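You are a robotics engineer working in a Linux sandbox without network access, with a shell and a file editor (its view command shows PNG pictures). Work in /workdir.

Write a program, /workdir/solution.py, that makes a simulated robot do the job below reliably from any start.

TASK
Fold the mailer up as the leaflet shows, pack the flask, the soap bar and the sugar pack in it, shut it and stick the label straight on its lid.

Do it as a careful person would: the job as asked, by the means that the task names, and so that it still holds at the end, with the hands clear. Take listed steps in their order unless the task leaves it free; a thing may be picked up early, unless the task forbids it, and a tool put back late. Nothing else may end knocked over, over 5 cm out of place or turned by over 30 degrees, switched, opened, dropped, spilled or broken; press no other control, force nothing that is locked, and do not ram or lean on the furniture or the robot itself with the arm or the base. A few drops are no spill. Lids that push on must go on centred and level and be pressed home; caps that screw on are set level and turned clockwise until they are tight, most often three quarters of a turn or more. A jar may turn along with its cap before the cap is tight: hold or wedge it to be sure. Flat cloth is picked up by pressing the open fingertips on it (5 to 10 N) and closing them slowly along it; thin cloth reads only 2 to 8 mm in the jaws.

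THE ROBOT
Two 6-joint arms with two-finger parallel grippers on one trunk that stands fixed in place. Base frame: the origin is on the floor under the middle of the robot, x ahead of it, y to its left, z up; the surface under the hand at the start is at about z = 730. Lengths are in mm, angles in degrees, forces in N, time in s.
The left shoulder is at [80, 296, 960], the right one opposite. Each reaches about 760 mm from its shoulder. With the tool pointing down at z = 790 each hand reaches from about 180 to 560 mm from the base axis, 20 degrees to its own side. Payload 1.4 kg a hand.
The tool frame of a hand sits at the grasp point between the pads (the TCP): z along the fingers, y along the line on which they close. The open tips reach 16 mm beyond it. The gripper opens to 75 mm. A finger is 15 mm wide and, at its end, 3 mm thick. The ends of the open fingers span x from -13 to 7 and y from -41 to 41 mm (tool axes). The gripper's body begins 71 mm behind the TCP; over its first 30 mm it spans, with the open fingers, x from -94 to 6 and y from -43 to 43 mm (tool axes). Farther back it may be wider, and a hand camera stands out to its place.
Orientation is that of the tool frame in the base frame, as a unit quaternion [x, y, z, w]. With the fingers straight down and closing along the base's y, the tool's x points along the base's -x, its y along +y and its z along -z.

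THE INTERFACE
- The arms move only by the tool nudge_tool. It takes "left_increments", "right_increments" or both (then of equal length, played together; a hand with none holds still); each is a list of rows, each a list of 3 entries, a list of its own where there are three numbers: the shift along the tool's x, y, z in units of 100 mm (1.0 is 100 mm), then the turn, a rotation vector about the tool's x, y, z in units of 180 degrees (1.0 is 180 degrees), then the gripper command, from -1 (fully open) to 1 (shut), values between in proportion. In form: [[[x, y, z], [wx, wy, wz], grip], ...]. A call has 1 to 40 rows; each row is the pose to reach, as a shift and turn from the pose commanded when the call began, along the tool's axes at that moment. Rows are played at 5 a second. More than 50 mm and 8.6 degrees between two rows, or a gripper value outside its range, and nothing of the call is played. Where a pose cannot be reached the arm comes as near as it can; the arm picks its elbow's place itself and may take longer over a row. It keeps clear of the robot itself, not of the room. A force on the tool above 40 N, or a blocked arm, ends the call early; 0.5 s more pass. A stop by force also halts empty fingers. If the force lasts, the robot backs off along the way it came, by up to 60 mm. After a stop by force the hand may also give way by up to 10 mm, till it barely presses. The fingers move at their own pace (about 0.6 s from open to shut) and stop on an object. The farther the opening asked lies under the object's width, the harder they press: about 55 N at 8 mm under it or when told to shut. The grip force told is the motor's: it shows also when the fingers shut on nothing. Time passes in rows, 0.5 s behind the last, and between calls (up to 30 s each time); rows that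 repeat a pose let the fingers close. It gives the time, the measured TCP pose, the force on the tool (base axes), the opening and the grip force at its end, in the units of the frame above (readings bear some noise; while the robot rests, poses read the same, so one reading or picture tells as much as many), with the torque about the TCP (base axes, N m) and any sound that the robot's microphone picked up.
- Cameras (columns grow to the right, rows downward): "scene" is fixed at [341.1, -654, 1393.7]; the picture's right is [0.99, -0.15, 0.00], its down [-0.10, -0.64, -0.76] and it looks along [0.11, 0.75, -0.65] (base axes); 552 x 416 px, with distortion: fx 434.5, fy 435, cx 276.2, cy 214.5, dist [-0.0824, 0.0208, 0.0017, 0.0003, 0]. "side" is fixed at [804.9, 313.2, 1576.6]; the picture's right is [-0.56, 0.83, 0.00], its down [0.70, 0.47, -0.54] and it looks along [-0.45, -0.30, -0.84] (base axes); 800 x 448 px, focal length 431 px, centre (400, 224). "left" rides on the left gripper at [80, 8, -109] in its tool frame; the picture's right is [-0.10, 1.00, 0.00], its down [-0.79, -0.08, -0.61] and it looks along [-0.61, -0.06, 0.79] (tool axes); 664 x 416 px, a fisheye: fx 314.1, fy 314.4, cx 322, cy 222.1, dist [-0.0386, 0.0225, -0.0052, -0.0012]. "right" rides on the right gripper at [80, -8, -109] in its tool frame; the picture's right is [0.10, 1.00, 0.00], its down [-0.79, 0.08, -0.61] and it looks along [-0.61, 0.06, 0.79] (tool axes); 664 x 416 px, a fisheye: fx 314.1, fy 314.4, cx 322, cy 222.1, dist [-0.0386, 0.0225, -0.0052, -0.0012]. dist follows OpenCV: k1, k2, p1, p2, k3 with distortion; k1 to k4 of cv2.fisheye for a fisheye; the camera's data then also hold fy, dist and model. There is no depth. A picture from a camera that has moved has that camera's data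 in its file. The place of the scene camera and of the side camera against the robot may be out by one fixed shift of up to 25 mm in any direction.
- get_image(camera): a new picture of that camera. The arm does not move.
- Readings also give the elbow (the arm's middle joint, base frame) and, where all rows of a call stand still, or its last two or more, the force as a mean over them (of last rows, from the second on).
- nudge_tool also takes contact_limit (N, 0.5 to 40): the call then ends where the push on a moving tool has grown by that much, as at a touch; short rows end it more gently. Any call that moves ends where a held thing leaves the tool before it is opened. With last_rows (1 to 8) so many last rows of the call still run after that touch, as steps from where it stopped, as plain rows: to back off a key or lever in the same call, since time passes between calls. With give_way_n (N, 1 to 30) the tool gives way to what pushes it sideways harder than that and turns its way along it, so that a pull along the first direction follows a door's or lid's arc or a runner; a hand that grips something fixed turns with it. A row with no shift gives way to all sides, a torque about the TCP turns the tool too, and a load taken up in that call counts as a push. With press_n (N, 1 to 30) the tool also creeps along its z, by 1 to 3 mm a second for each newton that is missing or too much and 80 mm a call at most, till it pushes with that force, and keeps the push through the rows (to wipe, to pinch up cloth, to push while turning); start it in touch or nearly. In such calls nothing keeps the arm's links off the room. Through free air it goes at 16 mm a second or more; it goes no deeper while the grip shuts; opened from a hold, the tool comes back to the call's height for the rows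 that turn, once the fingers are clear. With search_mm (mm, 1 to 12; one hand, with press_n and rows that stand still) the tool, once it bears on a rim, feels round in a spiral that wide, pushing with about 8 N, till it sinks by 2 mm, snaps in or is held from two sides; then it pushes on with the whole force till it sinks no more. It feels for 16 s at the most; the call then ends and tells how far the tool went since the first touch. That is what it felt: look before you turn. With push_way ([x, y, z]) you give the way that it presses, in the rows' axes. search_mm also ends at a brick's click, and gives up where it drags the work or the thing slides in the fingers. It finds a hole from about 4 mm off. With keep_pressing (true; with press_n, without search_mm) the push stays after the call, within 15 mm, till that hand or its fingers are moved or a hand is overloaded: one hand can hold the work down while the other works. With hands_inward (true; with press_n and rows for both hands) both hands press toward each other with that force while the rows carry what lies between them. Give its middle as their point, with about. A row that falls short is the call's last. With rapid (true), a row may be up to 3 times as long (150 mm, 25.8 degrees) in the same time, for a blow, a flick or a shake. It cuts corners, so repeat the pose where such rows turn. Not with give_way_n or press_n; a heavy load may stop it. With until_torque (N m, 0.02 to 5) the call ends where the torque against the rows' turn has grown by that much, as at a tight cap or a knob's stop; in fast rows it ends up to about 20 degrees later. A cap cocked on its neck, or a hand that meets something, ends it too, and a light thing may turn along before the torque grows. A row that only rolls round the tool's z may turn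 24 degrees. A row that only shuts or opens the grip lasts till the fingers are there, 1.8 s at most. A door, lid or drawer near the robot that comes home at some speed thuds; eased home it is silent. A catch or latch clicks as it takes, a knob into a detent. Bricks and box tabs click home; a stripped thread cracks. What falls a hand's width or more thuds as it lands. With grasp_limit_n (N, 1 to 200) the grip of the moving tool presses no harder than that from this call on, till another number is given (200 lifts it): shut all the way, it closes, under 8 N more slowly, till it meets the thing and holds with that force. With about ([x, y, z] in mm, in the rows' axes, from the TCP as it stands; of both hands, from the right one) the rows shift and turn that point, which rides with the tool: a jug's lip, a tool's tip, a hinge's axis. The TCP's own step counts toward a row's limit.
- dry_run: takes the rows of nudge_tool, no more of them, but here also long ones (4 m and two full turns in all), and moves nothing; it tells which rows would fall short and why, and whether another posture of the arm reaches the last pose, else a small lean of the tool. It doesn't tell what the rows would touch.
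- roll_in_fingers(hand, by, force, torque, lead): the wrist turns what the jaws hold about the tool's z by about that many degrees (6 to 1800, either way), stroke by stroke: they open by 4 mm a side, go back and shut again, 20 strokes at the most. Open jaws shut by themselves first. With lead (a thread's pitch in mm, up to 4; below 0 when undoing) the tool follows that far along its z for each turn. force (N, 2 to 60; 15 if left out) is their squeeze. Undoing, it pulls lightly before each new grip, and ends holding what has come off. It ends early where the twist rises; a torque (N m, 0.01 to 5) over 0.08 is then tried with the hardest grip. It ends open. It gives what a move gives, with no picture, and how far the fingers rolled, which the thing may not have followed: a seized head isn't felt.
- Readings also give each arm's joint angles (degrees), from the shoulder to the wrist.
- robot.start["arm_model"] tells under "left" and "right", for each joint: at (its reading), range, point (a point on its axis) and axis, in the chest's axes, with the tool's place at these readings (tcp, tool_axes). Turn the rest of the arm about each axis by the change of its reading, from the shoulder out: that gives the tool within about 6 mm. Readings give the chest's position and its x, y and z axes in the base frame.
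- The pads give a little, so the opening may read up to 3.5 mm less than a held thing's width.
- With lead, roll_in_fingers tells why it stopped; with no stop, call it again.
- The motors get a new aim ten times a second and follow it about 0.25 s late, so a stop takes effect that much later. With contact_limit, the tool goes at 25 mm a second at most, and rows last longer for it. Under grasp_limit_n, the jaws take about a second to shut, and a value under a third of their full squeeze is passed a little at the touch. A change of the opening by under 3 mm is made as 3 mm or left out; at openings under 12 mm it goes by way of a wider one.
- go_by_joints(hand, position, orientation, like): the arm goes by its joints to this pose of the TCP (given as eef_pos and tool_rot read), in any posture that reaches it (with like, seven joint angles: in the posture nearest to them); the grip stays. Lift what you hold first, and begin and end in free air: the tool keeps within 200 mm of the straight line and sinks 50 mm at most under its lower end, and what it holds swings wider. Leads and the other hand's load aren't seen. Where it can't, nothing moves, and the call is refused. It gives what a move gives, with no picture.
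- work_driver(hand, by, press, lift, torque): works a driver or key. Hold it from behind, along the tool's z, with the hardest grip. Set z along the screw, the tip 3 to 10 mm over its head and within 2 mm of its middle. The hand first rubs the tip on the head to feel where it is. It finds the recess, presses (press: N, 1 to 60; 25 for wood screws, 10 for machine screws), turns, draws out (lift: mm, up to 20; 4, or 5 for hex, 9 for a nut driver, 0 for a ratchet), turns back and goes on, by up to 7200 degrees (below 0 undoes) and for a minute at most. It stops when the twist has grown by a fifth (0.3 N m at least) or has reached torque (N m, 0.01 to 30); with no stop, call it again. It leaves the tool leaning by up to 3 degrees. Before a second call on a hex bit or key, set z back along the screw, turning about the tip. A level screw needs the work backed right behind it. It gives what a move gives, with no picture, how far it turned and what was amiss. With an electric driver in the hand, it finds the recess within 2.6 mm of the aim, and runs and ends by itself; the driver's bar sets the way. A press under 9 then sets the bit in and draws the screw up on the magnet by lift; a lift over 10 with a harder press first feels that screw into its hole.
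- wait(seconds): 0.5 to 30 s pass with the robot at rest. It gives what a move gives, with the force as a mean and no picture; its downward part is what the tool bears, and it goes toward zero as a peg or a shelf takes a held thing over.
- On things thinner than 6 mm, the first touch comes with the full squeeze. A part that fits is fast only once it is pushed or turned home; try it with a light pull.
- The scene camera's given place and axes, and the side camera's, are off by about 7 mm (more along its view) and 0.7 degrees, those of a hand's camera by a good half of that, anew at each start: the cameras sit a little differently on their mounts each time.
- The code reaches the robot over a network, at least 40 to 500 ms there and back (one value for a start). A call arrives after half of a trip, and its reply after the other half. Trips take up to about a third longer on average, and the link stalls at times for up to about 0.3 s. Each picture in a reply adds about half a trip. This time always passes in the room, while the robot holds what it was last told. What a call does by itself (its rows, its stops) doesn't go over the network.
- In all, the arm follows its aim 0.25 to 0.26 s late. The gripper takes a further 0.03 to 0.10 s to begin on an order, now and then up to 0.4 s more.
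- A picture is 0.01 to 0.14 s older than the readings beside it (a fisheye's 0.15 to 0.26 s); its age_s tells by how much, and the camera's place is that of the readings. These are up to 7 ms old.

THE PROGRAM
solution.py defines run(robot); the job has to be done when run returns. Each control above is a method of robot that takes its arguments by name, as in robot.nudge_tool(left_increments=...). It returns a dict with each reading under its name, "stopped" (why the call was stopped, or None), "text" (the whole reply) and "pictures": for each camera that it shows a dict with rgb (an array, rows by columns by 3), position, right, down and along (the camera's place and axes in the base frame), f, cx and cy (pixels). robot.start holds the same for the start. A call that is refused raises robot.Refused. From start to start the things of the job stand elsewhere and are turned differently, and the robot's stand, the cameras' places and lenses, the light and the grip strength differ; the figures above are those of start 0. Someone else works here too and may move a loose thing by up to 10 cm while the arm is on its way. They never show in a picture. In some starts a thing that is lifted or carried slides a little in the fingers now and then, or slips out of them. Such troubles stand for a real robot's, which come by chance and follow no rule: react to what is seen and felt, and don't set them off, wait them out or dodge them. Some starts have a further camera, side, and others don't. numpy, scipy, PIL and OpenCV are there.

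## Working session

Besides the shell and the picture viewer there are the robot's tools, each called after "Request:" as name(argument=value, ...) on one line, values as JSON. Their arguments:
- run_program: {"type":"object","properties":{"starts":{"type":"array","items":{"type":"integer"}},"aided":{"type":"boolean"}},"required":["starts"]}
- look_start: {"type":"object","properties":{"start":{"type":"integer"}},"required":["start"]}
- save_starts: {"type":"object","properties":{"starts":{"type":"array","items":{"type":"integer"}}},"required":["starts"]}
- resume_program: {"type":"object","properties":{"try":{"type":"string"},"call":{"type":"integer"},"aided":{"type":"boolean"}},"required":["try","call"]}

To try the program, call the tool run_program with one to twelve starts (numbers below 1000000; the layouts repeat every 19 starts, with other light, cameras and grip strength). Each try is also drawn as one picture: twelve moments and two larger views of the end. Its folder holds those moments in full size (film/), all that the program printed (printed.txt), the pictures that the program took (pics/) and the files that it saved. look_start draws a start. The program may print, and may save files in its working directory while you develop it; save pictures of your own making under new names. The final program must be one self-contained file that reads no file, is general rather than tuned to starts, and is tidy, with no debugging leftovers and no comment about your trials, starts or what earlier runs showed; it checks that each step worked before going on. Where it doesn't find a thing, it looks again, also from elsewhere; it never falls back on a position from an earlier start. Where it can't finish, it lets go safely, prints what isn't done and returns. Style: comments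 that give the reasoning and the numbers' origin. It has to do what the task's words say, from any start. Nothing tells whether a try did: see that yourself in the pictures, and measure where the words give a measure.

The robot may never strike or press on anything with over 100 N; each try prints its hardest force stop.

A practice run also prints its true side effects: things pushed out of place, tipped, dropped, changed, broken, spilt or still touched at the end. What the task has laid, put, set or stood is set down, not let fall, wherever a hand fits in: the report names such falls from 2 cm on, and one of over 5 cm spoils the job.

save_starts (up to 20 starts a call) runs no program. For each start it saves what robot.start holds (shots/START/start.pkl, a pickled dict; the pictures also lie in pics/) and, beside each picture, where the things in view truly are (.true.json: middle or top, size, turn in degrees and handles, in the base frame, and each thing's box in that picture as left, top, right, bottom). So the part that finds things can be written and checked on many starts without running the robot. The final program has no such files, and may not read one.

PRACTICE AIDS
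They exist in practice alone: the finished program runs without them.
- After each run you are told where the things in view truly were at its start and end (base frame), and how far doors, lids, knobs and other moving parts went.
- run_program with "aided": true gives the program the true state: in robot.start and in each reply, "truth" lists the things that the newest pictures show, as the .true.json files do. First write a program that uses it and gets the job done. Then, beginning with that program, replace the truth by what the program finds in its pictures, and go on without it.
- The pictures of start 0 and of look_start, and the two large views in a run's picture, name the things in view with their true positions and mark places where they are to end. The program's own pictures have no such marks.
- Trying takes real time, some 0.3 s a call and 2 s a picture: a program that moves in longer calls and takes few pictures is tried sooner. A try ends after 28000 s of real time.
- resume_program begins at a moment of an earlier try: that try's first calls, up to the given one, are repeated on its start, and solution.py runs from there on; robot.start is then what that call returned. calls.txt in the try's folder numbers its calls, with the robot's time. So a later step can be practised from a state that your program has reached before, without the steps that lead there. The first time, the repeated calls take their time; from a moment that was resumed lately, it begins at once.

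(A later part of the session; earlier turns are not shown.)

```bash
cd /workdir && cat src/track.py src/dev.py exp/common.py exp/f1.py tools/build.py tools/mock.py
```

```text
# ---------------------------------------------------------------- following the mailer in pictures

def profiles(image, uv, normals, offsets):
    """Image values along a line through each pixel."""
    grid = (uv[:, None] + normals[:, None] * offsets[None, :, None]).astype(np.float32)
    return cv2.remap(image, grid[..., 0], grid[..., 1], cv2.INTER_LINEAR, borderMode=cv2.BORDER_REPLICATE)


CARD_COLOUR = np.array([190, 161, 117], np.float32)      # lit card, after white balance


def balance(picture, pts):
    """White-balance a picture on the card, which is expected at most of these points."""
    uv, ok = picture.project(pts)
    colours = cv2.blur(picture.rgb, (3, 3))[uv[ok, 1].astype(int), uv[ok, 0].astype(int)] + 1.0
    warmth = np.log(colours[:, 0] / colours[:, 2])
    # Whatever the cast, card is this warm; table and hands are 0.4 colder than the card.
    colours = colours[(warmth > 0.2) & (warmth < 0.75) & (colours[:, 1] > 50)]
    gains = np.ones(3)
    if len(colours) > 20:
        colours = colours[colours[:, 1] >= np.median(colours[:, 1])]
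        gains = CARD_COLOUR / np.median(colours, 0)
    picture.colour = picture.rgb * gains.astype(np.float32)


class Tracker:
    """A Kalman filter over the arms' errors, the fixed cameras' errors and the mailer's state."""

    def __init__(self, arms):
        self.arms = arms
        spreads = {'left': ARM_SPREAD, 'right': ARM_SPREAD,
                   'scene': [14, 14, 16, 0.7, 0.7, 0.7], 'side': [14, 14, 16, 0.7, 0.7, 0.7],
                   'mailer': [30, 30, 0.01, 0.01, 0.01, 6] + [0.01] * len(CREASES)}
        ends = np.cumsum([len(s) for s in spreads.values()])
        self.block = {name: np.arange(end - len(s), end) for (name, s), end in zip(spreads.items(), ends)}
        self.x = np.zeros(ends[-1])
        self.P = np.diag(np.concatenate(list(spreads.values())) ** 2)

    @staticmethod
    def unpack(y):
        M = pose([y[0], y[1], TABLE + y[2]], rot('z', y[5]) @ from_rotvec(np.radians([y[3], y[4], 0])))
        return M, dict(zip(CREASES, y[6:]))

    @property
    def M(self):
        return self.unpack(self.x[self.block['mailer']])[0]

    @property
    def angles(self):
        return self.unpack(self.x[self.block['mailer']])[1]

    def expect(self, index, value, spread):
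        """Forget what was known of one number of the state."""
        self.P[index, :] = self.P[:, index] = 0
        self.P[index, index] = spread ** 2
        self.x[index] = value

    def loosen(self, moved, changed):
        mailer = self.block['mailer']
        self.P[mailer[[0, 1, 5]], mailer[[0, 1, 5]]] += np.array([moved, moved, moved / 2]) ** 2
        for crease, angle in changed.items():
            self.expect(mailer[6 + CREASES.index(crease)], angle, 8)

    def camera(self, name, picture):
        """The camera's expected pose, and how it changes with the state."""
        block = self.block[name]
        H = np.zeros((6, len(self.x)))
        if name in HANDS:
            def place(errors):
                return self.arms[name].camera(picture.q, picture.way, errors)
        else:
            def place(errors):
                return picture.given @ twist(errors)
        C = place(self.x[block])
        for i, step in zip(block, np.eye(len(block)) * 0.01):
            H[:, i] = untwist(inv(C) @ place(self.x[block] + step)) / 0.01
        return C, H

    def edge_points(self, y, C, chosen, height):
        """Border points in the camera's frame; y holds the camera's correction and the mailer's state."""
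        poses = np.array(list(panel_poses(*self.unpack(y[6:])).values()))
        T = (inv(C @ twist(y[:6])) @ poses)[EDGE_PANEL[chosen]]
        return np.einsum('nij,nj->ni', T[:, :3], np.c_[EDGE_AT[chosen], height, np.ones(len(chosen))])

    def outline(self, y, C, picture):
        """The border points that should stand against something other than card."""
        poses = panel_poses(*self.unpack(y[6:]))
        T = np.array(list(poses.values()))[EDGE_PANEL]
        camera = C @ twist(y[:6])
        eye = camera[:3, 3]
        above = np.einsum('ni,ni->n', eye - T[:, :3, 3], T[:, :3, 2]) > CARD / 2
        height = np.where(above, CARD, 0)
        pts = np.einsum('nij,nj->ni', T[:, :3], np.c_[EDGE_AT, height, np.ones(len(T))])
        out = np.einsum('nij,nj->ni', T[:, :3, :2], EDGE_OUT)
        uv, ok = picture.project(pts, camera)
        along = unit(picture.project(pts + np.cross(out, T[:, :3, 2]), camera)[0] - uv)
        normal = np.c_[along[:, 1], -along[:, 0]]
        normal *= np.sign(np.einsum('ni,ni->n', picture.project(pts + out, camera)[0] - uv, normal))[:, None]
        reach = np.linalg.norm(pts - eye, axis=1)
        ok &= first_hit(poses, eye, pts - out * 0.5)[0] > reach - 6
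        ok &= first_hit(poses, eye, eye + picture.rays(uv + 2.5 * normal) @ camera[:3, :3].T)[1] < 0
        chosen = np.flatnonzero(ok)
        return chosen, height[chosen], uv[chosen], normal[chosen]

    @staticmethod
    def find_edges(picture, uv, normal, reach):
        """Offsets (px) along the normals to the nearest strong step from card to something else."""
        limit = np.ceil(reach.max()) + 3
        s = np.arange(-limit, limit + 0.1, 0.5)
        colour = profiles(picture.colour, uv, normal, s)
        red, green, blue = np.moveaxis(colour, -1, 0)
        warmth = (red - blue) / (red + blue + 20)
        drop = -2 * gaussian_filter1d(red - 1.1 * blue, 1.5, axis=1, order=1)
        good = (np.roll(warmth, 5, 1) > 0.16) & (np.roll(warmth, -4, 1) < 0.14) & (np.abs(s) <= reach[:, None])
        good &= (np.roll(green, -6, 1) > 62) | (reach[:, None] < 4)
        score = np.where(good, drop, 0) * np.exp(-0.5 * (s / reach[:, None]) ** 2)
        k = np.clip(score.argmax(1), 1, len(s) - 2)
        i = np.arange(len(k))
        a, b, c = drop[i, k - 1], drop[i, k], drop[i, k + 1]
        return s[k] + 0.5 * np.clip(0.5 * (a - c) / np.minimum(a - 2 * b + c, -1e-6), -1, 1), score[i, k] > 3

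    def observe(self, name, picture):
        """Fit the model to one picture and take the result into the state. Returns the points that fit."""
        C, H = self.camera(name, picture)
        picture.T = C
        T = np.array(list(panel_poses(self.M, self.angles).values()))[EDGE_PANEL]
        balance(picture, np.einsum('nij,nj->ni', T[:, :3, :2], EDGE_AT - 20 * EDGE_OUT) + T[:, :3, 3])
        mailer = self.block['mailer']
        H = np.vstack([H, np.eye(len(self.x))[mailer]])
        y0 = np.r_[np.zeros(6), self.x[mailer]]
        prior = H @ self.P @ H.T
        if name in HANDS:
            prior[:6, :6] += np.diag([0.4] * 3 + [0.1] * 3) ** 2      # what the arm model leaves over
        firmness = np.linalg.inv(prior)
        y, spread = y0.copy(), prior
        for shrink in (1, 0.6, 0.35, 0.2, 0.1, 0.05, 0.02, 0, 0):
            chosen, height, uv, normal = self.outline(y, C, picture)
            if len(chosen) < 10:
                return 0
            J = np.array([np.einsum('ni,ni->n', picture.pixels(self.edge_points(y + d, C, chosen, height))[0] - uv, normal)
                          for d in np.eye(len(y)) * 0.01]).T / 0.01
            doubt = np.sqrt(np.einsum('ni,ij,nj->n', J, prior, J))
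            reach = np.clip(2 * shrink * np.minimum(doubt, 22), 2, 44)
            offset, found = self.find_edges(picture, uv, normal, reach)
            step = np.zeros(len(y))
            for _ in range(6):
                # Neighbouring points share their errors, so each counts as if it were 1 px uncertain.
                weight = found / (1 + ((offset - J @ step) / (reach / 4)) ** 2) / (reach / 2) ** 2
                spread = np.linalg.inv(J.T @ (J * weight[:, None]) + firmness)
                step = spread @ (J.T @ (weight * offset) - firmness @ (y - y0))
            y = y + step
        fitting = int(np.sum(found & (np.abs(offset - J @ step) < 1)))
        picture.T = C @ twist(y[:6])
        picture.fit = (fitting, len(chosen), (y - y0) @ firmness @ (y - y0), y[:6])
        if fitting < 0.3 * len(chosen):
            return 0
        gain = self.P @ H.T @ firmness
        self.x += gain @ (y - y0)
        self.P -= gain @ (prior - spread) @ gain.T
        self.P = (self.P + self.P.T) / 2
        for hand in HANDS:
            self.arms[hand].errors = self.x[self.block[hand]]
        return fitting

import pickle, json, time, base64, zlib, traceback
np.set_printoptions(precision=2, suppress=True, linewidth=200)
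class Dev:
    """development wrapper: logs all calls"""
    def __init__(s, robot):
        s.r = robot; s.start = robot.start; s.Refused = robot.Refused; s.n = N0; s.txt = open('log.txt', 'w'); s.bot = None; s.strict = True; s.verbose = False
        s.log = [('start', {}, robot.start, {})]; s.truth = {}; s.note(robot.start)
    def note(s, r):
        s.fresh = []
        for t in r.get('truth') or []:
            s.truth[t['name']] = t; s.fresh.append(t['name'])
    def say(s, *a):
        print(f'[{s.n}]', *a, file=s.txt); s.txt.flush()
    def angles(s):
        m = s.truth.get('mailer', {})
        return f"M{m.get('centre')} {m.get('yaw')} t{m.get('tilt')} " + ' '.join(f"{''.join(w[0] for w in n.split()[1:])}={s.truth[n]['now']:.1f}" for n in sorted(s.fresh) if abs(s.truth[n].get('now', 0)) > 0.25)
    def __getattr__(s, name):
        f = getattr(s.r, name)
        def call(**kw):
            r = f(**kw); s.n += 1; s.note(r)
            ex = {}
            if s.bot: ex = {h: dict(told=a.told.copy(), goal=a.goal.copy(), q=a.q.copy(), way=a.way.copy()) for h, a in s.bot.arms.items()}; ex['x'] = s.bot.tracker.x.copy()
            s.log.append((name, kw, r, ex))
            odd = [l for l in r['text'].split('\n') if not l.startswith(('time', 'left_', 'right_', 'chest', 'taken', 'stops so far')) and 'joints allow' not in l]
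            if odd or r['stopped']: s.say('ODD', [o[:130] for o in odd])
            if s.strict and name != 'dry_run' and ('out of reach' in r['text'] or r['stopped'] and 'contact_limit' not in kw): raise RuntimeError('stop')
            return r
        return call
    def state(s):
        b = s.bot
        def plain(o):
            if type(o).__module__ == Bot.__module__ and not isinstance(o, (Dev, Picture)):
                return ('OBJ', type(o).__name__, {k: plain(v) for k, v in o.__dict__.items() if k not in ('robot', 'reply', 'bot') and not (isinstance(o, Tracker) and k == 'arms')})
            if isinstance(o, dict): return {k: plain(v) for k, v in o.items()}
            if isinstance(o, (Picture, Dev)): return None
            return o
        return pickle.dumps((s.n, plain(b)))
    def mark(s, name):
        open(f'mark_{name}.pkl', 'wb').write(s.state()); s.say('MARK', name)
    def restore(s):
        def build(o):
            if isinstance(o, tuple) and len(o) == 3 and isinstance(o[0], str) and o[0] == 'OBJ':
                x = object.__new__(globals()[o[1]]); x.__dict__.update({k: build(v) for k, v in o[2].items()}); return x
            if isinstance(o, dict): return {k: build(v) for k, v in o.items()}
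            return o
        b = build(pickle.loads(zlib.decompress(base64.b64decode(STATE)))[1]); b.tracker.arms = b.arms; b.robot = s; s.bot = b; b.reply = s.start
        return b
    def save(s):
        pickle.dump(s.log, open('log.pkl', 'wb'))

def run(robot):
    d = Dev(robot)
    try:
        experiment(d)
    except Exception:
        t = [l[:150] for l in traceback.format_exc().split("\n") if l.strip(" ~^")]; d.say("\n".join(t[3:5] + t[-3:]))
    finally:
        d.save()
        if d.bot: d.mark('end')

TRUE = {'mailer front wall': 'front', 'mailer back wall': 'back', 'mailer lid': 'lid', 'mailer tuck flap': 'tuck'}
for _s in HANDS: TRUE.update({f'mailer {_s} {a}': f'{_s} {c}' for a, c in (('inner wall', 'inner'), ('outer wall', 'outer'), ('wall top', 'top'), ('front ear', 'front ear'), ('back ear', 'back ear'), ('lid wing', 'wing'))})
MOCK = globals().get('MOCK', False)
def now(d): return {TRUE[k]: v['now'] for k, v in d.truth.items() if k in TRUE}
def where(b, h, point=TIP): return apply(inv(b.tracker.M) @ b.arms[h].true_pose(), point).round(1)
def tips(b, h): w = b.arms[h].width / 2; return f"{where(b, h, [0, -w, 16])}{where(b, h, [0, w, 16])} f{b.arms[h].squeeze}"
def aided_look(b, name, moved=0, changed=None):
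    d = b.robot; tr = b.tracker; p = b.picture(name); tr.loosen(moved, changed or {})
    d.log[-1][3].update(P=tr.P.copy(), x0=tr.x.copy(), changed=changed, true=now(d), fresh=list(d.fresh))
    if not MOCK:
        for k, v in now(d).items(): tr.expect(tr.block['mailer'][6 + CREASES.index(k)], v, 0.3)
    n = tr.observe(name, p)
    if changed or d.verbose: d.say('look', name, n, getattr(p, 'fit', [0, 0])[1], tr.x[tr.block['mailer'][[0, 1, 5]]].round(1), {k: round(v) for k, v in (changed or {}).items()}, d.angles())
    return n
def aid():
    Bot.look = aided_look
    choose, go = Folder.choose, Bot.go
    def chosen(b, options, rating, what):
        o = choose(b, options, rating, what); b.robot.say(what, o, round(rating(*o), 2)); return o
    def went(b, h, *a, **k):
        go(b, h, *a, **k); d = b.robot
        if d.verbose: d.say(h[0], tips(b, h), d.angles())
    Folder.choose, Bot.go = chosen, went
def upgrade(b):
    """an old saved state in the new classes"""
    b.__class__ = Folder; b.things = getattr(b, 'things', {})
    for a in b.arms.values(): a.push = np.zeros(6); a.straight = a.chain(STRAIGHT)
    return b
def experiment(d):
    aid(); b = upgrade(d.restore())
    b.look('left', 5); b.look('right', 5)
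    b.fold_flat('left back ear', 72, 155); b.fold_flat('right back ear', 72, 155); d.mark('ears')
    b.fold_flat('left inner', 9, 60); b.fold_flat('right inner', 9, 60); d.mark('sides')
    b.fold_flat('front', 85, 166); d.mark('front')
    b.fold_front_ear('left'); b.fold_front_ear('right'); d.mark('frontears')
    d.verbose = True
    b.raise_back(); d.mark('back')
    b.roll('left')
import sys,glob,pickle,base64,zlib
parts=open('/workdir/src/ORDER').read().split()
s=''.join(open(f'/workdir/src/{n}.py').read() for n in parts)
s+='\nN0 = 0\nSTATE = None\n'
if len(sys.argv)>2:
    f=glob.glob(f'/workdir/runs/{int(sys.argv[2]):03d}_*/mark_{sys.argv[3]}.pkl')[0]; raw=open(f,'rb').read()
    n=pickle.loads(raw)[0]; print('resume',f.split('/')[-2],'call',n)
    s+=f'N0 = {n}\nSTATE = {base64.b64encode(zlib.compress(raw))!r}\n'
s+=open('/workdir/src/dev.py').read()+open('/workdir/exp/common.py').read()+open(f'/workdir/exp/{sys.argv[1]}.py').read()
compile(s,'solution.py','exec'); open('/workdir/solution.py','w').write(s)
"""kinematic dry run of solution.py: prints reach failures and clearance violations"""
import os,sys,pickle,glob,time,json,numpy as np
os.makedirs('/tmp/mock',exist_ok=True); os.chdir('/tmp/mock')
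g={'__name__':'sol','MOCK':True}; exec(compile(open('/workdir/solution.py').read(),'solution.py','exec'),g)
n=sys.argv[1] if len(sys.argv)>1 else 12
st=pickle.load(open(f'/workdir/shots/{n}/start.pkl','rb'))
st['truth']=[t for f in glob.glob(f'/workdir/shots/{n}/pics/*.true.json') for t in json.load(open(f))['things']]
class R:
    start=st; Refused=Exception
    def reply(s):
        r={k:v for k,v in st.items() if k not in('pictures','arm_model','truth')}; r['text']=''
        for h,a in s.d.bot.arms.items():
            r[h+'_joint angles']=np.insert(a.goal,2,0); r[h+'_grip_width']=a.opening
        return r
    def nudge_tool(s,**k): return s.reply()
    def wait(s,**k): return s.reply()
    def go_by_joints(s,**k): return s.reply()
    def get_image(s,camera): return dict(text='',stopped=None,pictures={camera:st['pictures'][camera]})
g['Tracker'].observe=lambda s,n,p,*a,**k:(setattr(p,'fit',(999,999,0,np.zeros(6))),999)[1]
follow=g['Bot'].follow
def line():
    import inspect
    return [f'{f.function}:{f.lineno}' for f in inspect.stack() if f.filename=='solution.py' and f.function not in('go','went','creep')][:2]
def checked(s,hand,joints,openings,**k):
    a=s.arms[hand]; lag=a.lag.copy(); follow(s,hand,joints,openings,**k); o=s.posture(g['other'](hand)); worst={}
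    for i in list(range(0,len(joints),2))+[-1]:
        read=g['balls'](a,joints[i]+a.push,openings[i]); true=g['placed'](a,joints[i],openings[i])[1]; x=true[2*len(g['ROUGH_FINGER']):]
        v={'arms':g['distance'](true,o[1])-15,'guard':g['distance'](read,o[0])-35,'plat':np.min(np.maximum(read[:,0]-168,read[:,2]-900)-read[:,3]),'table':np.min(x[:,2]-x[:,3])-738,'joint':a.leeway(joints[i])}
        for kk,x in v.items(): worst[kk]=min(worst.get(kk,1e9),x)
    bad={kk:round(x) for kk,x in worst.items() if x<-0.5}
    if bad: d.say('BAD',hand,line(),bad)
g['Bot'].follow=checked
r=R(); d=g['Dev'](r); r.d=d; t=time.time()
try: g['experiment'](d); msg=f"mock ok, calls {d.n-g['N0']}, {time.time()-t:.0f} s"
except Exception:
    import traceback; msg='\n'.join([l[:170] for l in traceback.format_exc().split('\n') if '~' not in l and '^' not in l][-8:])
d.txt.flush(); print(*[l[:170] for l in open('log.txt').read().split('\n') if l and 'look' not in l and 'MARK' not in l and '] l [' not in l and '] r [' not in l],msg,sep='\n')
```

```bash
cd /workdir && python3 - <<'E'
import re
s=open('src/dev.py').read()
s=s.replace("odd = [l for l in r['text'].split('\\n') if not l.startswith","odd = [l for l in r['text'].split('\\n') if l and not l.startswith")
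open('src/dev.py','w').write(s)
s=open('src/fold.py').read()
s=s.replace("""for along in alongs.get(name, [np.sign(middle) * 86]) for hand in HANDS for way in (1, -1)]""","""for hand in (HANDS[::-1] if 'right' in name else HANDS)
                for along in alongs.get(name, [np.sign(middle) * 86]) for way in (1, -1)]""")
s=s.replace("""        self.go(hand, pose(by * UP) @ T)

    def fold_front_ear""","""        self.go(hand, pose(20 * UP) @ T, pose(by * UP + SIDES[hand] * 40 * self.tracker.M[:3, 0]) @ T)

    def fold_front_ear""")
open('src/fold.py','w').write(s)
E
python3 tools/build.py f1 33 moved && python3 tools/mock.py 12 | head -50
```

```text
resume 033_start12 call 43
[45] the left back ear panel ('left', np.float64(86.0), -1, 30, 45) 1.0
[56] the left back ear panel ('left', np.float64(86.0), -1, 30, 45) 1.0
[68] the right back ear panel ('right', np.float64(-86.0), 1, 30, 45) 1.0
[80] the right back ear panel ('right', np.float64(-86.0), 1, 30, 45) 0.82
[92] the left inner panel ('left', 0, -1, 30, 45) 1.0
[104] the right inner panel ('right', 0, 1, 30, 45) 1.0
[111] BAD right ['prise:944', 'fold_flat:959'] {'plat': -22}
[112] BAD right ['prise:947', 'fold_flat:959'] {'plat': -22}
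[116] the front panel ('left', 55, 1, 30, 45) 0.91
[128] the front panel ('left', -55, 1, 30, 45) 1.0
[139] the front panel ('right', 55, -1, 30, 45) 1.0
[151] the front panel ('right', -55, -1, 30, 45) 1.0
[162] the left front ear (7, (45, 0)) 1.0
[175] the right front ear (6, (70, 15)) 0.99
[189] the back wall (0, (0, 38)) 0.21
[204] the left side (48, 30, -5) 0.93
mock ok, calls 177, 22 s
```

```bash
cd /workdir && python3 - <<'E'
s=open('src/bot.py').read()
s=s.replace('''    def posture(self, hand, T=None, opening=None):
        """An arm's balls as it stands, or as it would stand with its hand at T."""
        arm = self.arms[hand]
        if T is not None:
            return placed(arm, arm.solve(T, 0), opening, T)
        return balls(arm, arm.told, arm.opening), placed(arm, arm.goal, arm.opening)[1]
''','''    def posture(self, hand, T=None, opening=None, tip=None):
        """An arm's balls, as commanded and as they truly are: now, or with its hand at T and, if a tip
        is given, pressing down with it."""
        arm = self.arms[hand]
        if T is None:
            return balls(arm, arm.told, arm.opening), placed(arm, arm.goal, arm.opening)[1]
        q = arm.solve(T, 0)
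        read, true = placed(arm, q, opening, T)
        return read if tip is None else balls(arm, q + arm.give(q, PRESS, tip), opening), true
''')
s=s.replace('''class Stopped(Failure):''','''UP = np.array([0, 0, 1.0])
PRESS = -12.5 * UP      # N; with the card's friction of 0.35 it holds the blank against the creases' 3 N


class Stopped(Failure):''')
open('src/bot.py','w').write(s)
s=open('src/fold.py').read()
s=s.replace("UP = np.array([0, 0, 1.0])\n","")
s=s.replace('''        for T, _ in keys:
            worst = min(worst, (arm.leeway(arm.solve(T, 0)) - 1.5) / 10)
        if worst > -0.5:
            for (T, opening), card in zip(keys, cards or [None] * len(keys)):
                worst = min(worst, self.spare(self.posture(hand, T, opening), beside, card, touching=True) / 15)
''','''        for key in keys:
            worst = min(worst, (arm.leeway(arm.solve(key[0], 0)) - 1.5) / 10)
        for key, card in zip(keys, cards or [None] * len(keys)):
            if worst > -0.5:
                worst = min(worst, self.spare(self.posture(hand, *key), beside, card, touching=True) / 15)
''')
s=s.replace('''        keys = [(self.prise_pose(name, along, way, pitch, behind, a, w, z)[0], w)
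                for a, w, z in ((0, 75, 2), (*steps[-1][:2], 2), (0, 75, 75))]
''','''        keys = []
        for angle, width, height in ((0, 75, 2), (*steps[-1][:2], 2), (0, 75, 75)):
            T, tip = self.prise_pose(name, along, way, pitch, behind, angle, width, height)
            keys.append((T, width, tip if height == 2 else None))
''')
s=s.replace('''        press = -12 * UP
''','').replace('push=press','push=PRESS')
s=s.replace('''            score = self.rate(holder, [(T, 30), (pose(70 * UP) @ T, 30)], cards=[card, card])
            if score > -0.25:
                q = arm.solve(T, 0)
                bodies[k] = score, (balls(arm, q + arm.give(q, -13 * UP, tip), 30), placed(arm, q, 30, T)[1])
''','''            score = self.rate(holder, [(T, 30, tip), (pose(70 * UP) @ T, 30)], cards=[card, card])
            if score > -0.25:
                bodies[k] = score, self.posture(holder, T, 30, tip)
''').replace("arm, card, bodies = self.arms[holder], self.card(), {}","card, bodies = self.card(), {}").replace("push=-13 * UP","push=PRESS")
open('src/fold.py','w').write(s)
E
python3 tools/build.py f1 33 moved && python3 tools/mock.py 12 | head -50
```

```text
resume 033_start12 call 43
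[45] the left back ear panel ('left', np.float64(86.0), -1, 30, 45) 1.0
[56] the left back ear panel ('left', np.float64(86.0), -1, 30, 45) 1.0
[68] the right back ear panel ('right', np.float64(-86.0), 1, 30, 45) 1.0
[80] the right back ear panel ('right', np.float64(-86.0), 1, 30, 45) 0.82
[92] the left inner panel ('left', 0, -1, 30, 45) 1.0
[104] the right inner panel ('right', 0, 1, 15, 38) 0.93
[116] the front panel ('left', 55, 1, 30, 45) 0.91
[128] the front panel ('left', -55, 1, 30, 45) 0.81
[139] the front panel ('right', 55, -1, 30, 45) 1.0
[151] the front panel ('right', -55, -1, 30, 45) 1.0
[162] the left front ear (7, (45, 0)) 0.99
[175] the right front ear (6, (70, 15)) 0.94
[189] the back wall (0, (0, 38)) 0.21
[204] the left side (48, 30, -5) 0.93
mock ok, calls 177, 21 s
```

Request:
resume_program(try="033_start12", call=43, aided=true)

```text
start 12: the program ran to its end; ended at 126 s after 10 calls; force stops 0; side effects: po box left back ear is still touched; picture: runs/040_start12/film.png
truly, at the start (base frame, mm): mailer middle [333.0, 29.0, 731.0], turned -96.0 degrees; flask middle [311.0, 352.0, 740.0], turned 73.0 degrees; mailer inside top [337.0, 28.0, 733.0], turned -96.0 degrees; soap bar middle [614.0, 364.0, 740.0], turned 105.0 degrees; sugar pack middle [465.0, 290.0, 740.0], turned -25.0 degrees; label middle [519.0, -341.0, 805.0], turned -88.0 degrees; mailer left inner wall middle [355.0, 231.0, 731.0], turned to 0.0 degrees (shut 90.0, open 0.0); mailer right front ear middle [231.0, -87.0, 731.0], turned to -0.0 degrees (shut 90.0, open 0.0); mailer right outer wall middle [318.0, -106.0, 731.0], turned to -0.0 degrees (shut 90.0, open 0.0); mailer front wall middle [243.0, 38.0, 731.0], turned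 to 0.0 degrees (shut 90.0, open 0.0); mailer left wall top middle [351.0, 197.0, 731.0], turned to 0.0 degrees (shut 90.0, open 0.0); mailer right wall top middle [315.0, -140.0, 731.0], turned to 0.0 degrees (shut 90.0, open 0.0); mailer right inner wall middle [311.0, -174.0, 731.0], turned to 0.0 degrees (shut 90.0, open 0.0); mailer left outer wall middle [347.0, 163.0, 731.0], turned to -0.0 degrees (shut 90.0, open 0.0); mailer right back ear middle [408.0, -106.0, 731.0], turned to 0.0 degrees (shut 90.0, open 0.0); mailer back wall middle [423.0, 19.0, 731.0], turned to -0.0 degrees (shut 90.0, open 0.0)
truly, at the end (base frame, mm): mailer middle [353.0, 22.0, 732.0], turned -95.0 degrees; flask middle [311.0, 352.0, 740.0], turned 73.0 degrees; mailer inside top [357.0, 21.0, 733.0], turned -95.0 degrees; soap bar middle [614.0, 364.0, 740.0], turned 105.0 degrees; sugar pack middle [465.0, 290.0, 740.0], turned -25.0 degrees; label middle [519.0, -341.0, 805.0], turned -88.0 degrees; mailer left back ear middle [452.0, 130.0, 751.0], turned to 49.4 degrees (shut 90.0, open 0.0); mailer left outer wall middle [365.0, 156.0, 732.0], turned to 0.0 degrees (shut 90.0, open 0.0); mailer left lid wing middle [543.0, 121.0, 732.0], turned to 0.1 degrees (shut 90.0, open 0.0); mailer left wall top middle [368.0, 191.0, 732.0], turned to -0.0 degrees (shut 90.0, open 0.0); mailer back wall middle [443.0, 14.0, 731.0], turned to 0.0 degrees (shut 90.0, open 0.0); mailer left inner wall middle [371.0, 225.0, 732.0], turned to -0.0 degrees (shut 90.0, open 0.0); mailer lid middle [532.0, 6.0, 732.0], turned to 0.1 degrees (shut 90.0, open 0.0); mailer left front ear middle [275.0, 155.0, 732.0], turned to 0.0 degrees (shut 90.0, open 0.0); mailer front wall middle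 [263.0, 30.0, 732.0], turned to -0.0 degrees (shut 90.0, open 0.0); mailer tuck flap middle [617.0, -2.0, 732.0], turned to -0.0 degrees (shut 90.0, open 0.0)
truly, parts that move: mailer left inner wall turns from 90 (shut) to 0 (open) degrees: 0 at the start, 0 to 0 on the way, -0 at the end; mailer right front ear turns from 90 (shut) to 0 (open) degrees: -0 at the start, -0 to -0 on the way, -0 at the end; mailer right outer wall turns from 90 (shut) to 0 (open) degrees: -0 at the start, -0 to -0 on the way, 0 at the end; mailer front wall turns from 90 (shut) to 0 (open) degrees: 0 at the start, 0 to 0 on the way, -0 at the end; mailer left wall top turns from 90 (shut) to 0 (open) degrees: 0 at the start, 0 to 0 on the way, -0 at the end; mailer right wall top turns from 90 (shut) to 0 (open) degrees: 0 at the start, 0 to 0 on the way, -0 at the end; mailer right inner wall turns from 90 (shut) to 0 (open) degrees: 0 at the start, 0 to 0 on the way, 0 at the end; mailer left outer wall turns from 90 (shut) to 0 (open) degrees: -0 at the start, -0 to -0 on the way, 0 at the end
```

```bash
cd /workdir && cat runs/040_start12/log.txt; cat runs/040_start12/calls.txt | tail -12; cat tools/lib.py tools/pics.py
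```

```text
[45] the left back ear panel ('left', np.float64(86.0), -1, 30, 45) 1.0
[53] ODD ['stopped in row 11 (left hand): the held thing left the tool; the commanded pose is now the measured one']
[53]   File "solution.py", line 1191, in experiment
    b.fold_flat('left back ear', 72, 155); b.fold_flat('right back ear', 72, 155); d.mark('ears')
  File "solution.py", line 1125, in call
    if s.strict and name != 'dry_run' and ('out of reach' in r['text'] or r['stopped'] and 'contact_limit' not in kw): raise RuntimeError('stop')
RuntimeError: stop
[53] MARK end
42 103.4 s get_image
43 104.4 s get_image
44 105.1 s get_image
45 106.1 s get_image
46 110.4 s nudge_tool
47 110.8 s get_image
48 112.9 s nudge_tool
49 114.9 s nudge_tool
50 117.0 s nudge_tool
51 119.2 s nudge_tool
52 122.2 s nudge_tool
53 125.9 s nudge_tool
import pickle,sys,json,glob,os
import numpy as np
np.set_printoptions(precision=2,suppress=True,linewidth=170)
def _load(*names):
    for n in names: exec(compile(open(f'/workdir/src/{n}.py').read(),f'/workdir/src/{n}.py','exec'),globals())
_load(*open('/workdir/src/ORDER').read().split())
def log(run):
    return pickle.load(open(glob.glob(f'/workdir/runs/{run:03d}_*/log.pkl')[0],'rb'))
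def save(im,name='a'): cv2.imwrite(f'/workdir/v/{name}.png',np.ascontiguousarray(im[...,::-1] if im.ndim==3 else im))
def sheet(ims,n):
    h=max(i.shape[0] for i in ims); w=max(i.shape[1] for i in ims)
    ims=[np.pad(i,((0,h-i.shape[0]),(0,w-i.shape[1]),(0,0))) for i in ims]
    ims+=[ims[0]*0]*(-len(ims)%n)
    return np.vstack([np.hstack(ims[i:i+n]) for i in range(0,len(ims),n)])
def bot_from(run,mark):
    def build(o):
        if isinstance(o,tuple) and len(o)==3 and isinstance(o[0],str) and o[0]=='OBJ':
            x=object.__new__(globals()[o[1]]); x.__dict__.update({k:build(v) for k,v in o[2].items()}); return x
        if isinstance(o,dict): return {k:build(v) for k,v in o.items()}
        return o
    b=build(pickle.load(open(glob.glob(f'/workdir/runs/{run:03d}_*/mark_{mark}.pkl')[0],'rb'))[1]); b.tracker.arms=b.arms; return b
def set_state(b,ex):
    b.tracker.x=ex['x'].copy()
    for h in HANDS:
        a=b.arms[h]; a.q=ex[h]['q']; a.way=ex[h]['way']; a.errors=ex['x'][b.tracker.block[h]]
import sys; sys.path.insert(0,'/workdir/tools')
from lib import *
"""pics.py RUN CAM [ncol] [scale] [sel] [crop]: sheet of a run's pictures"""
run=int(sys.argv[1]); cams=sys.argv[2].split(','); n=int(sys.argv[3]) if len(sys.argv)>3 else 3; sc=float(sys.argv[4]) if len(sys.argv)>4 else 0.6
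L=log(run); n0=int(open(glob.glob(f'/workdir/runs/{run:03d}_*/solution.py')[0]).read().split('\nN0 = ')[-1].split('\n')[0])
ims=[]
for i,(name,kw,r,ex) in enumerate(L):
    if name=='get_image' and kw['camera'] in cams:
        im=np.ascontiguousarray(r['pictures'][kw['camera']]['rgb'])
        if kw['camera'] in HANDS: im=np.ascontiguousarray(im[::-1,::-1])
        if len(sys.argv)>6:
            x0,y0,x1,y1=eval(sys.argv[6]); im=im[y0:y1,x0:x1]
        im=cv2.resize(im,None,fx=sc,fy=sc,interpolation=cv2.INTER_AREA if sc<1 else cv2.INTER_CUBIC)
        cv2.putText(im,f'{len(ims)}:{n0+i}',(3,14),0,0.5,(255,255,0),1); ims.append(im)
if len(sys.argv)>5 and sys.argv[5]!=':':
    s=sys.argv[5]; ims=eval(f'ims[{s}]') if ':' in s else [ims[int(k)] for k in s.split(',')]
save(sheet(ims,n)); print(len(ims))
```

```bash
cd /workdir && python3 - <<'E'
import sys; sys.path.insert(0,'tools')
from lib import *
L=log(40)
print(repr(L[-1][2]['stopped'])); print(L[-1][2]['text'][:900])
for n,k,r,e in L[4:]:
    if n=='nudge_tool': print(len(k['left_increments']), r['left_grip_width'], r['left_grip_force'], [round(37.5*(1-x[2]),1) for x in k['left_increments']], [t['now'] for t in r.get('truth',[]) if t['name']=='mailer left back ear'])
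E
```

```text
'stopped in row 11 (left hand): the held thing left the tool; the commanded pose is now the measured one'
time: 125.9
left_eef_pos: [446.7, 122.5, 771.0]
left_tool_rot: [0.16, 0.873, 0.395, 0.236]
left_force: [-0.1, -0.8, 1.8]
left_moment: [-0.2, -0.02, 0.02]
left_grip_width: 49.0
left_grip_force: 4.3
left_joint angles: [41.9, 58.2, 0.0, 80.8, 42.0, 144.8, 21.7]
left_elbow: [242.0, 136.8, 1099.0]
right_eef_pos: [290.9, -384.9, 946.6]
right_tool_rot: [-0.015, 0.999, -0.024, -0.025]
right_force: [0.6, -0.3, 0.4]
right_moment: [0.0, -0.01, 0.0]
right_grip_width: 74.9
right_grip_force: 0.0
right_joint angles: [-14.9, 5.7, 0.0, 106.8, 69.5, 93.4, -16.7]
right_elbow: [104.9, -312.0, 1222.8]
left joints allow a turn about the tool's z of: [140.0, -90.0]
chest position: [-0.1, -0.1, 959.9]
chest axes: [[1.0, 0.0, 0.0001], [0.0, 1.0, 0.0], [-0.0001, 0.0, 1.0]]
stopped in row 11 (left hand): the held thing left the tool; the commanded pose is now the measured one
3 74.9 0.1 [75.0, 75.0, 75.0] [0.0]
5 74.9 0.0 [75.0, 75.0, 75.0, 75.0, 75.0] [0.0]
5 74.9 0.0 [75.0, 75.0, 75.0, 75.0, 75.0] [0.0]
6 74.6 0.0 [75.0, 75.0, 75.0, 75.0, 75.0, 75.0] [0.0]
10 63.0 9.2 [70.4, 65.8, 61.2, 56.6, 52.0, 52.0, 52.0, 52.0, 52.0, 52.0] [0.3]
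11 49.0 4.3 [51.7, 51.5, 51.2, 50.9, 50.6, 50.4, 50.1, 49.8, 49.5, 49.3, 49.3] [49.4]
```

View /workdir/runs/040_start12/film.png

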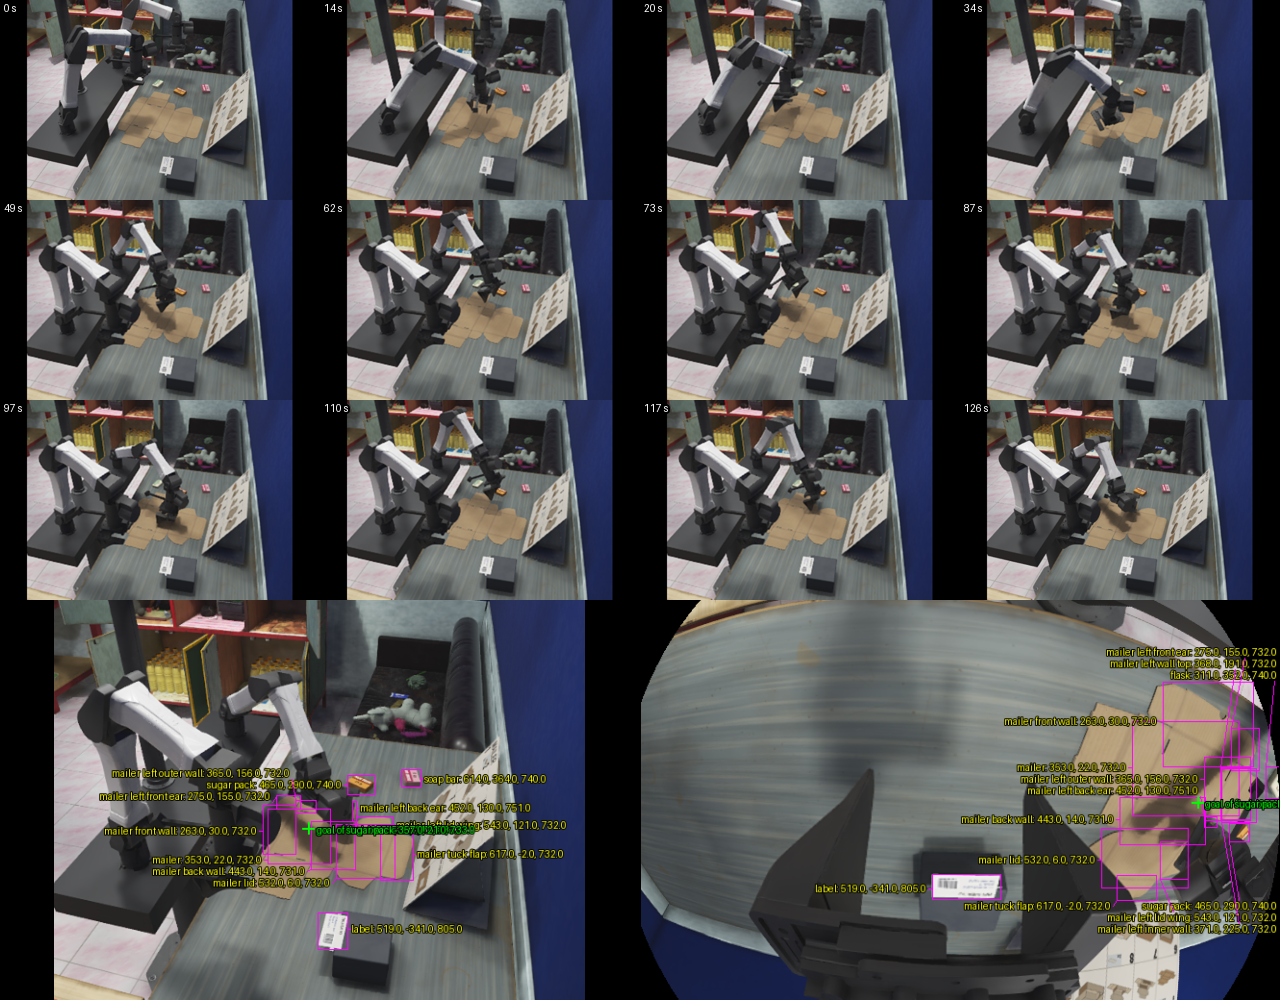

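```bash
cd /workdir && python3 - <<'E'
s=open('src/bot.py').read()
old=s[s.index("    def send(self"):s.index("    def follow(self")]
new='''    def send(self, hand, table, carrying=False, **options):
        """Play rows of commanded joint angles and opening, split where they pass the robot's 50 mm and 8.6 degrees."""
        arm = self.arms[hand]
        table = np.vstack([[*arm.told, arm.opening], table])
        poses = [arm.read_pose(row[:6]) for row in table]
        parts = [int(np.divide(gap(A, B), (45, 7.5)).max()) + 1 for A, B in zip(poses, poses[1:])]
        at = np.concatenate([i + np.arange(1, n + 1) / n for i, n in enumerate(parts)])
        table = np.array([np.interp(at, np.arange(len(table)), column) for column in table.T]).T
        back, rows = inv(poses[0]), []
        for row in table[:40]:
            step = untwist(back @ arm.read_pose(row[:6]))
            rows.append([(step[:3] / 100).tolist(), (step[3:] / 180).tolist(), 1 - row[6] / 37.5])
        self.read(self.robot.nudge_tool(**{hand + '_increments': rows}, **options))
        stopped = self.reply['stopped'] or ''
        number = re.search(r'row (\\d+)', stopped)
        done = int(number[1]) if number else len(rows)
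        arm.told, arm.opening = table[done - 1, :6], float(table[done - 1, 6])
        if stopped or 'out of reach' in self.reply['text']:
            arm.told = arm.q                # the robot now holds the pose that it has got to
            # Card that slides along the pads also counts as a thing that has left the tool.
            if carrying or 'left the tool' not in stopped:
                arm.goal, arm.push = arm.q, np.zeros(6)
                raise Stopped(f'the {hand} hand was stopped ({stopped or "out of reach"})')
            done -= 1
        if done < len(table):
            self.send(hand, table[done:], carrying, **options)

'''
s=s.replace(old,new)
s=s.replace("self.send(hand, commands + commands[-1:] * hold, list(openings) + list(openings[-1:]) * hold, **options)",
"table = np.c_[commands, openings]\n        self.send(hand, np.vstack([table] + [table[-1:]] * hold), **options)")
open('src/bot.py','w').write(s)
s=open('src/base.py').read()
s=s.replace("import numpy as np\nimport cv2\n","import re\n\nimport cv2\nimport numpy as np\n")
open('src/base.py','w').write(s)
s=open('src/dev.py').read()
s=s.replace("s.strict = True","s.strict = False").replace("s.say('ODD', [o[:130] for o in odd])","s.say('ODD', [o[:70] for o in odd])")
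open('src/dev.py','w').write(s)
E
python3 tools/build.py f1 33 moved && python3 tools/mock.py 12 | tail -2
```

```text
resume 033_start12 call 43
[204] the left side (48, 30, -5) 0.93
mock ok, calls 177, 20 s
```

Request:
resume_program(try="033_start12", call=43, aided=true)

```text
start 12: the program ran to its end; ended at 573 s after 198 calls; force stops 0; side effects: none; picture: runs/041_start12/film.png
truly, at the start (base frame, mm): mailer middle [333.0, 29.0, 731.0], turned -96.0 degrees; flask middle [311.0, 352.0, 740.0], turned 73.0 degrees; mailer inside top [337.0, 28.0, 733.0], turned -96.0 degrees; soap bar middle [614.0, 364.0, 740.0], turned 105.0 degrees; sugar pack middle [465.0, 290.0, 740.0], turned -25.0 degrees; label middle [519.0, -341.0, 805.0], turned -88.0 degrees; mailer left inner wall middle [355.0, 231.0, 731.0], turned to 0.0 degrees (shut 90.0, open 0.0); mailer right front ear middle [231.0, -87.0, 731.0], turned to -0.0 degrees (shut 90.0, open 0.0); mailer right outer wall middle [318.0, -106.0, 731.0], turned to -0.0 degrees (shut 90.0, open 0.0); mailer front wall middle [243.0, 38.0, 731.0], turned to 0.0 degrees (shut 90.0, open 0.0); mailer left wall top middle [351.0, 197.0, 731.0], turned to 0.0 degrees (shut 90.0, open 0.0); mailer right wall top middle [315.0, -140.0, 731.0], turned to 0.0 degrees (shut 90.0, open 0.0); mailer right inner wall middle [311.0, -174.0, 731.0], turned to 0.0 degrees (shut 90.0, open 0.0); mailer left outer wall middle [347.0, 163.0, 731.0], turned to -0.0 degrees (shut 90.0, open 0.0); mailer right back ear middle [408.0, -106.0, 731.0], turned to 0.0 degrees (shut 90.0, open 0.0); mailer back wall middle [423.0, 19.0, 731.0], turned to -0.0 degrees (shut 90.0, open 0.0)
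truly, at the end (base frame, mm): mailer middle [369.0, 6.0, 732.0], turned -92.0 degrees; flask middle [311.0, 352.0, 740.0], turned 73.0 degrees; mailer inside top [373.0, 5.0, 733.0], turned -92.0 degrees; soap bar middle [614.0, 364.0, 740.0], turned 105.0 degrees; sugar pack middle [465.0, 290.0, 740.0], turned -25.0 degrees; label middle [519.0, -341.0, 805.0], turned -88.0 degrees; mailer front wall middle [305.0, 8.0, 762.0], turned to 81.7 degrees (shut 90.0, open 0.0); mailer right front ear middle [300.0, -118.0, 761.0], turned to -0.8 degrees (shut 90.0, open 0.0); mailer right outer wall middle [363.0, -129.0, 732.0], turned to 0.1 degrees (shut 90.0, open 0.0); mailer right wall top middle [361.0, -164.0, 732.0], turned to -0.2 degrees (shut 90.0, open 0.0); mailer right back ear middle [453.0, -104.0, 757.0], turned to 77.6 degrees (shut 90.0, open 0.0); mailer back wall middle [459.0, 2.0, 732.0], turned to -0.0 degrees (shut 90.0, open 0.0); mailer right inner wall middle [360.0, -197.0, 740.0], turned to 15.0 degrees (shut 90.0, open 0.0); mailer left front ear middle [310.0, 134.0, 761.0], turned to -0.8 degrees (shut 90.0, open 0.0); mailer left outer wall middle [374.0, 140.0, 732.0], turned to 0.1 degrees (shut 90.0, open 0.0); mailer left back ear middle [462.0, 108.0, 757.0], turned to 75.3 degrees (shut 90.0, open 0.0)
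truly, parts that move: mailer left inner wall turns from 90 (shut) to 0 (open) degrees: 0 at the start, -0.2 to 45.6 on the way, 18.7 at the end; mailer right front ear turns from 90 (shut) to 0 (open) degrees: -0 at the start, -6 to -0 on the way, -0.8 at the end; mailer right outer wall turns from 90 (shut) to 0 (open) degrees: -0 at the start, -0 to 0.1 on the way, 0.1 at the end; mailer front wall turns from 90 (shut) to 0 (open) degrees: 0 at the start, 0 to 138.5 on the way, 81.7 at the end; mailer left wall top turns from 90 (shut) to 0 (open) degrees: 0 at the start, -0.3 to 1.9 on the way, -0.3 at the end; mailer right wall top turns from 90 (shut) to 0 (open) degrees: 0 at the start, -0.2 to 3 on the way, -0.2 at the end; mailer right inner wall turns from 90 (shut) to 0 (open) degrees: 0 at the start, 0 to 39.2 on the way, 15 at the end; mailer left outer wall turns from 90 (shut) to 0 (open) degrees: -0 at the start, -0 to 0.1 on the way, 0.1 at the end
```

```bash
cd /workdir && cat runs/041_start12/log.txt | cut -c1-260
```

```text
[45] the left back ear panel ('left', np.float64(86.0), -1, 30, 45) 1.0
[53] ODD ['stopped in row 11 (left hand): the held thing left the tool; the comma']
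[57] look left 233 291 [368.1  25.4 -94.8] {'left back ear': 25} M[353.0, 21.0, 732.0] -95.0 t0 lbe=23.1
[57] the left back ear panel ('left', np.float64(86.0), -1, 30, 45) 1.0
[68] look left 214 273 [366.9  24.1 -94.8] {'left back ear': 42} M[351.0, 19.0, 732.0] -95.0 t0 lbe=38.3
[68] the left back ear panel ('left', np.float64(86.0), -1, 30, 45) 1.0
[79] look left 203 267 [366.5  23.4 -94.7] {'left back ear': 83} M[351.0, 20.0, 732.0] -95.0 t0 lbe=75.9
[79] the right back ear panel ('right', np.float64(-86.0), 1, 30, 45) 1.0
[91] look right 258 305 [365.4  24.7 -94.7] {'right back ear': 25} M[351.0, 21.0, 732.0] -95.0 t0 rbe=20.4
[91] the right back ear panel ('right', np.float64(-86.0), 1, 30, 45) 1.0
[102] look right 240 301 [364.2  26.7 -94.6] {'right back ear': 39} M[350.0, 24.0, 732.0] -95.0 t0 lbe=75.6 rbe=35.2
[102] the right back ear panel ('left', np.float64(-86.0), 1, 30, 45) 1.0
[115] look left 208 285 [369.3  18.5 -94.7] {'right back ear': 82} M[355.0, 15.0, 732.0] -95.0 t0 lbe=75.5 rbe=77.9
[115] MARK ears
[115] the left inner panel ('left', 0, -1, 30, 45) 1.0
[126] look left 272 388 [369.3  15.7 -94.2] {'left inner': 22} M[355.0, 12.0, 732.0] -94.0 t0 lbe=75.4 liw=18.8 lwt=-0.3
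[126] the right inner panel ('right', 0, 1, 15, 38) 0.93
[138] look right 294 406 [368.7  16.2 -94.3] {'right inner': 18} M[354.0, 12.0, 732.0] -94.0 t0 liw=18.8 rbe=77.7 riw=15.0
[138] MARK sides
[138] the front panel ('left', 55, 1, 30, 45) 1.0
[150] look left 274 343 [368.6  13.6 -94.4] {'front': 22} M[352.0, 12.0, 732.0] -94.0 t0 fw=1.6 lbe=75.4 liw=18.8 rbe=77.7
[150] the front panel ('left', 55, 1, 30, 45) 1.0
[161] look left 293 344 [365.8  15.6 -94.2] {'front': 23} M[351.0, 12.0, 732.0] -94.0 t0 fw=21.7 lbe=75.4 liw=18.8 rbe=77.7
[161] the front panel ('left', 55, 1, 30, 45) 1.0
[172] look left 272 340 [366.1  15.6 -94.4] {'front': 36} M[353.0, 13.0, 732.0] -94.0 t0 fw=35.2 lbe=75.4 liw=18.8 lwt=-0.3 rbe=77.7
[172] the front panel ('right', 55, -1, 30, 45) 1.0
[185] look right 171 236 [365.4  15.9 -94.4] {'front': 78} M[352.0, 12.0, 732.0] -94.0 t0 fw=67.7 lbe=75.4 liw=18.7 lwt=-0.3 rbe=77.6
[185] the front panel ('right', -55, -1, 30, 45) 1.0
[196] look right 226 340 [368.9  13.5 -94.2] {'front': 89} M[357.0, 10.0, 732.0] -94.0 t0 fw=77.0 lbe=75.3 lfe=-0.5 rbe=77.6 rfe=-0.5 riw=15.0
[196] the front panel ('right', -55, -1, 30, 45) 1.0
[204] ODD ['stopped in row 22 (right hand): the held thing left the tool; the comm']
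[208] look right 232 358 [378.2  10.8 -93.3] {'front': 90} M[365.0, 8.0, 732.0] -93.0 t0 fw=80.6 lbe=75.3 rbe=77.6 riw=15.0
[208] the front panel ('right', -55, -1, 30, 38) 0.93
[219] look right 229 361 [378.7  10.2 -93.2] {'front': 90} M[366.0, 7.0, 732.0] -93.0 t0 fw=81.2 lbe=75.3 lfe=-0.7 rbe=77.6 rfe=-0.7 riw=15.0
[219] the front panel ('right', -55, -1, 30, 38) 0.93
[230] look right 228 360 [379.4   9.6 -93. ] {'front': 90} M[367.0, 6.0, 732.0] -93.0 t0 fw=81.6 lbe=75.3 lfe=-0.7 rbe=77.6 rfe=-0.7 riw=15.0
[230] the front panel ('right', -55, -1, 30, 38) 0.93
[241] look right 238 364 [381.2   8.7 -92.7] {'front': 90} M[369.0, 6.0, 732.0] -92.0 t0 fw=81.7 lbe=75.3 lfe=-0.8 rbe=77.6 rfe=-0.8 riw=15.0
[241]   File "solution.py", line 1203, in experiment
    b.fold_flat('front', 85, 166); d.mark('front')
  File "solution.py", line 977, in fold_flat
    raise Failure(f'the {name} panel does not stay up')
<run_path>.Failure: the front panel does not stay up
[241] MARK end
```

```bash
cd /workdir && cat > exp/f2.py <<'E'
def experiment(d):
    aid(); b = upgrade(d.restore())
    d.verbose = True
    b.fold_front_ear('left'); b.fold_front_ear('right'); d.mark('frontears')
    b.raise_back(); d.mark('back')
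    b.roll('left')
E
python3 tools/build.py f2 41 end && python3 tools/mock.py 12 | tail -8
```

```text
resume 041_start12 call 241
[241] the left front ear (7, (45, 0)) 1.0
[254] the right front ear (6, (45, 15)) 0.84
[268] the back wall (0, (0, 38)) 0.22
[283] the left side (48, 30, -5) 0.95
mock ok, calls 58, 7 s
```

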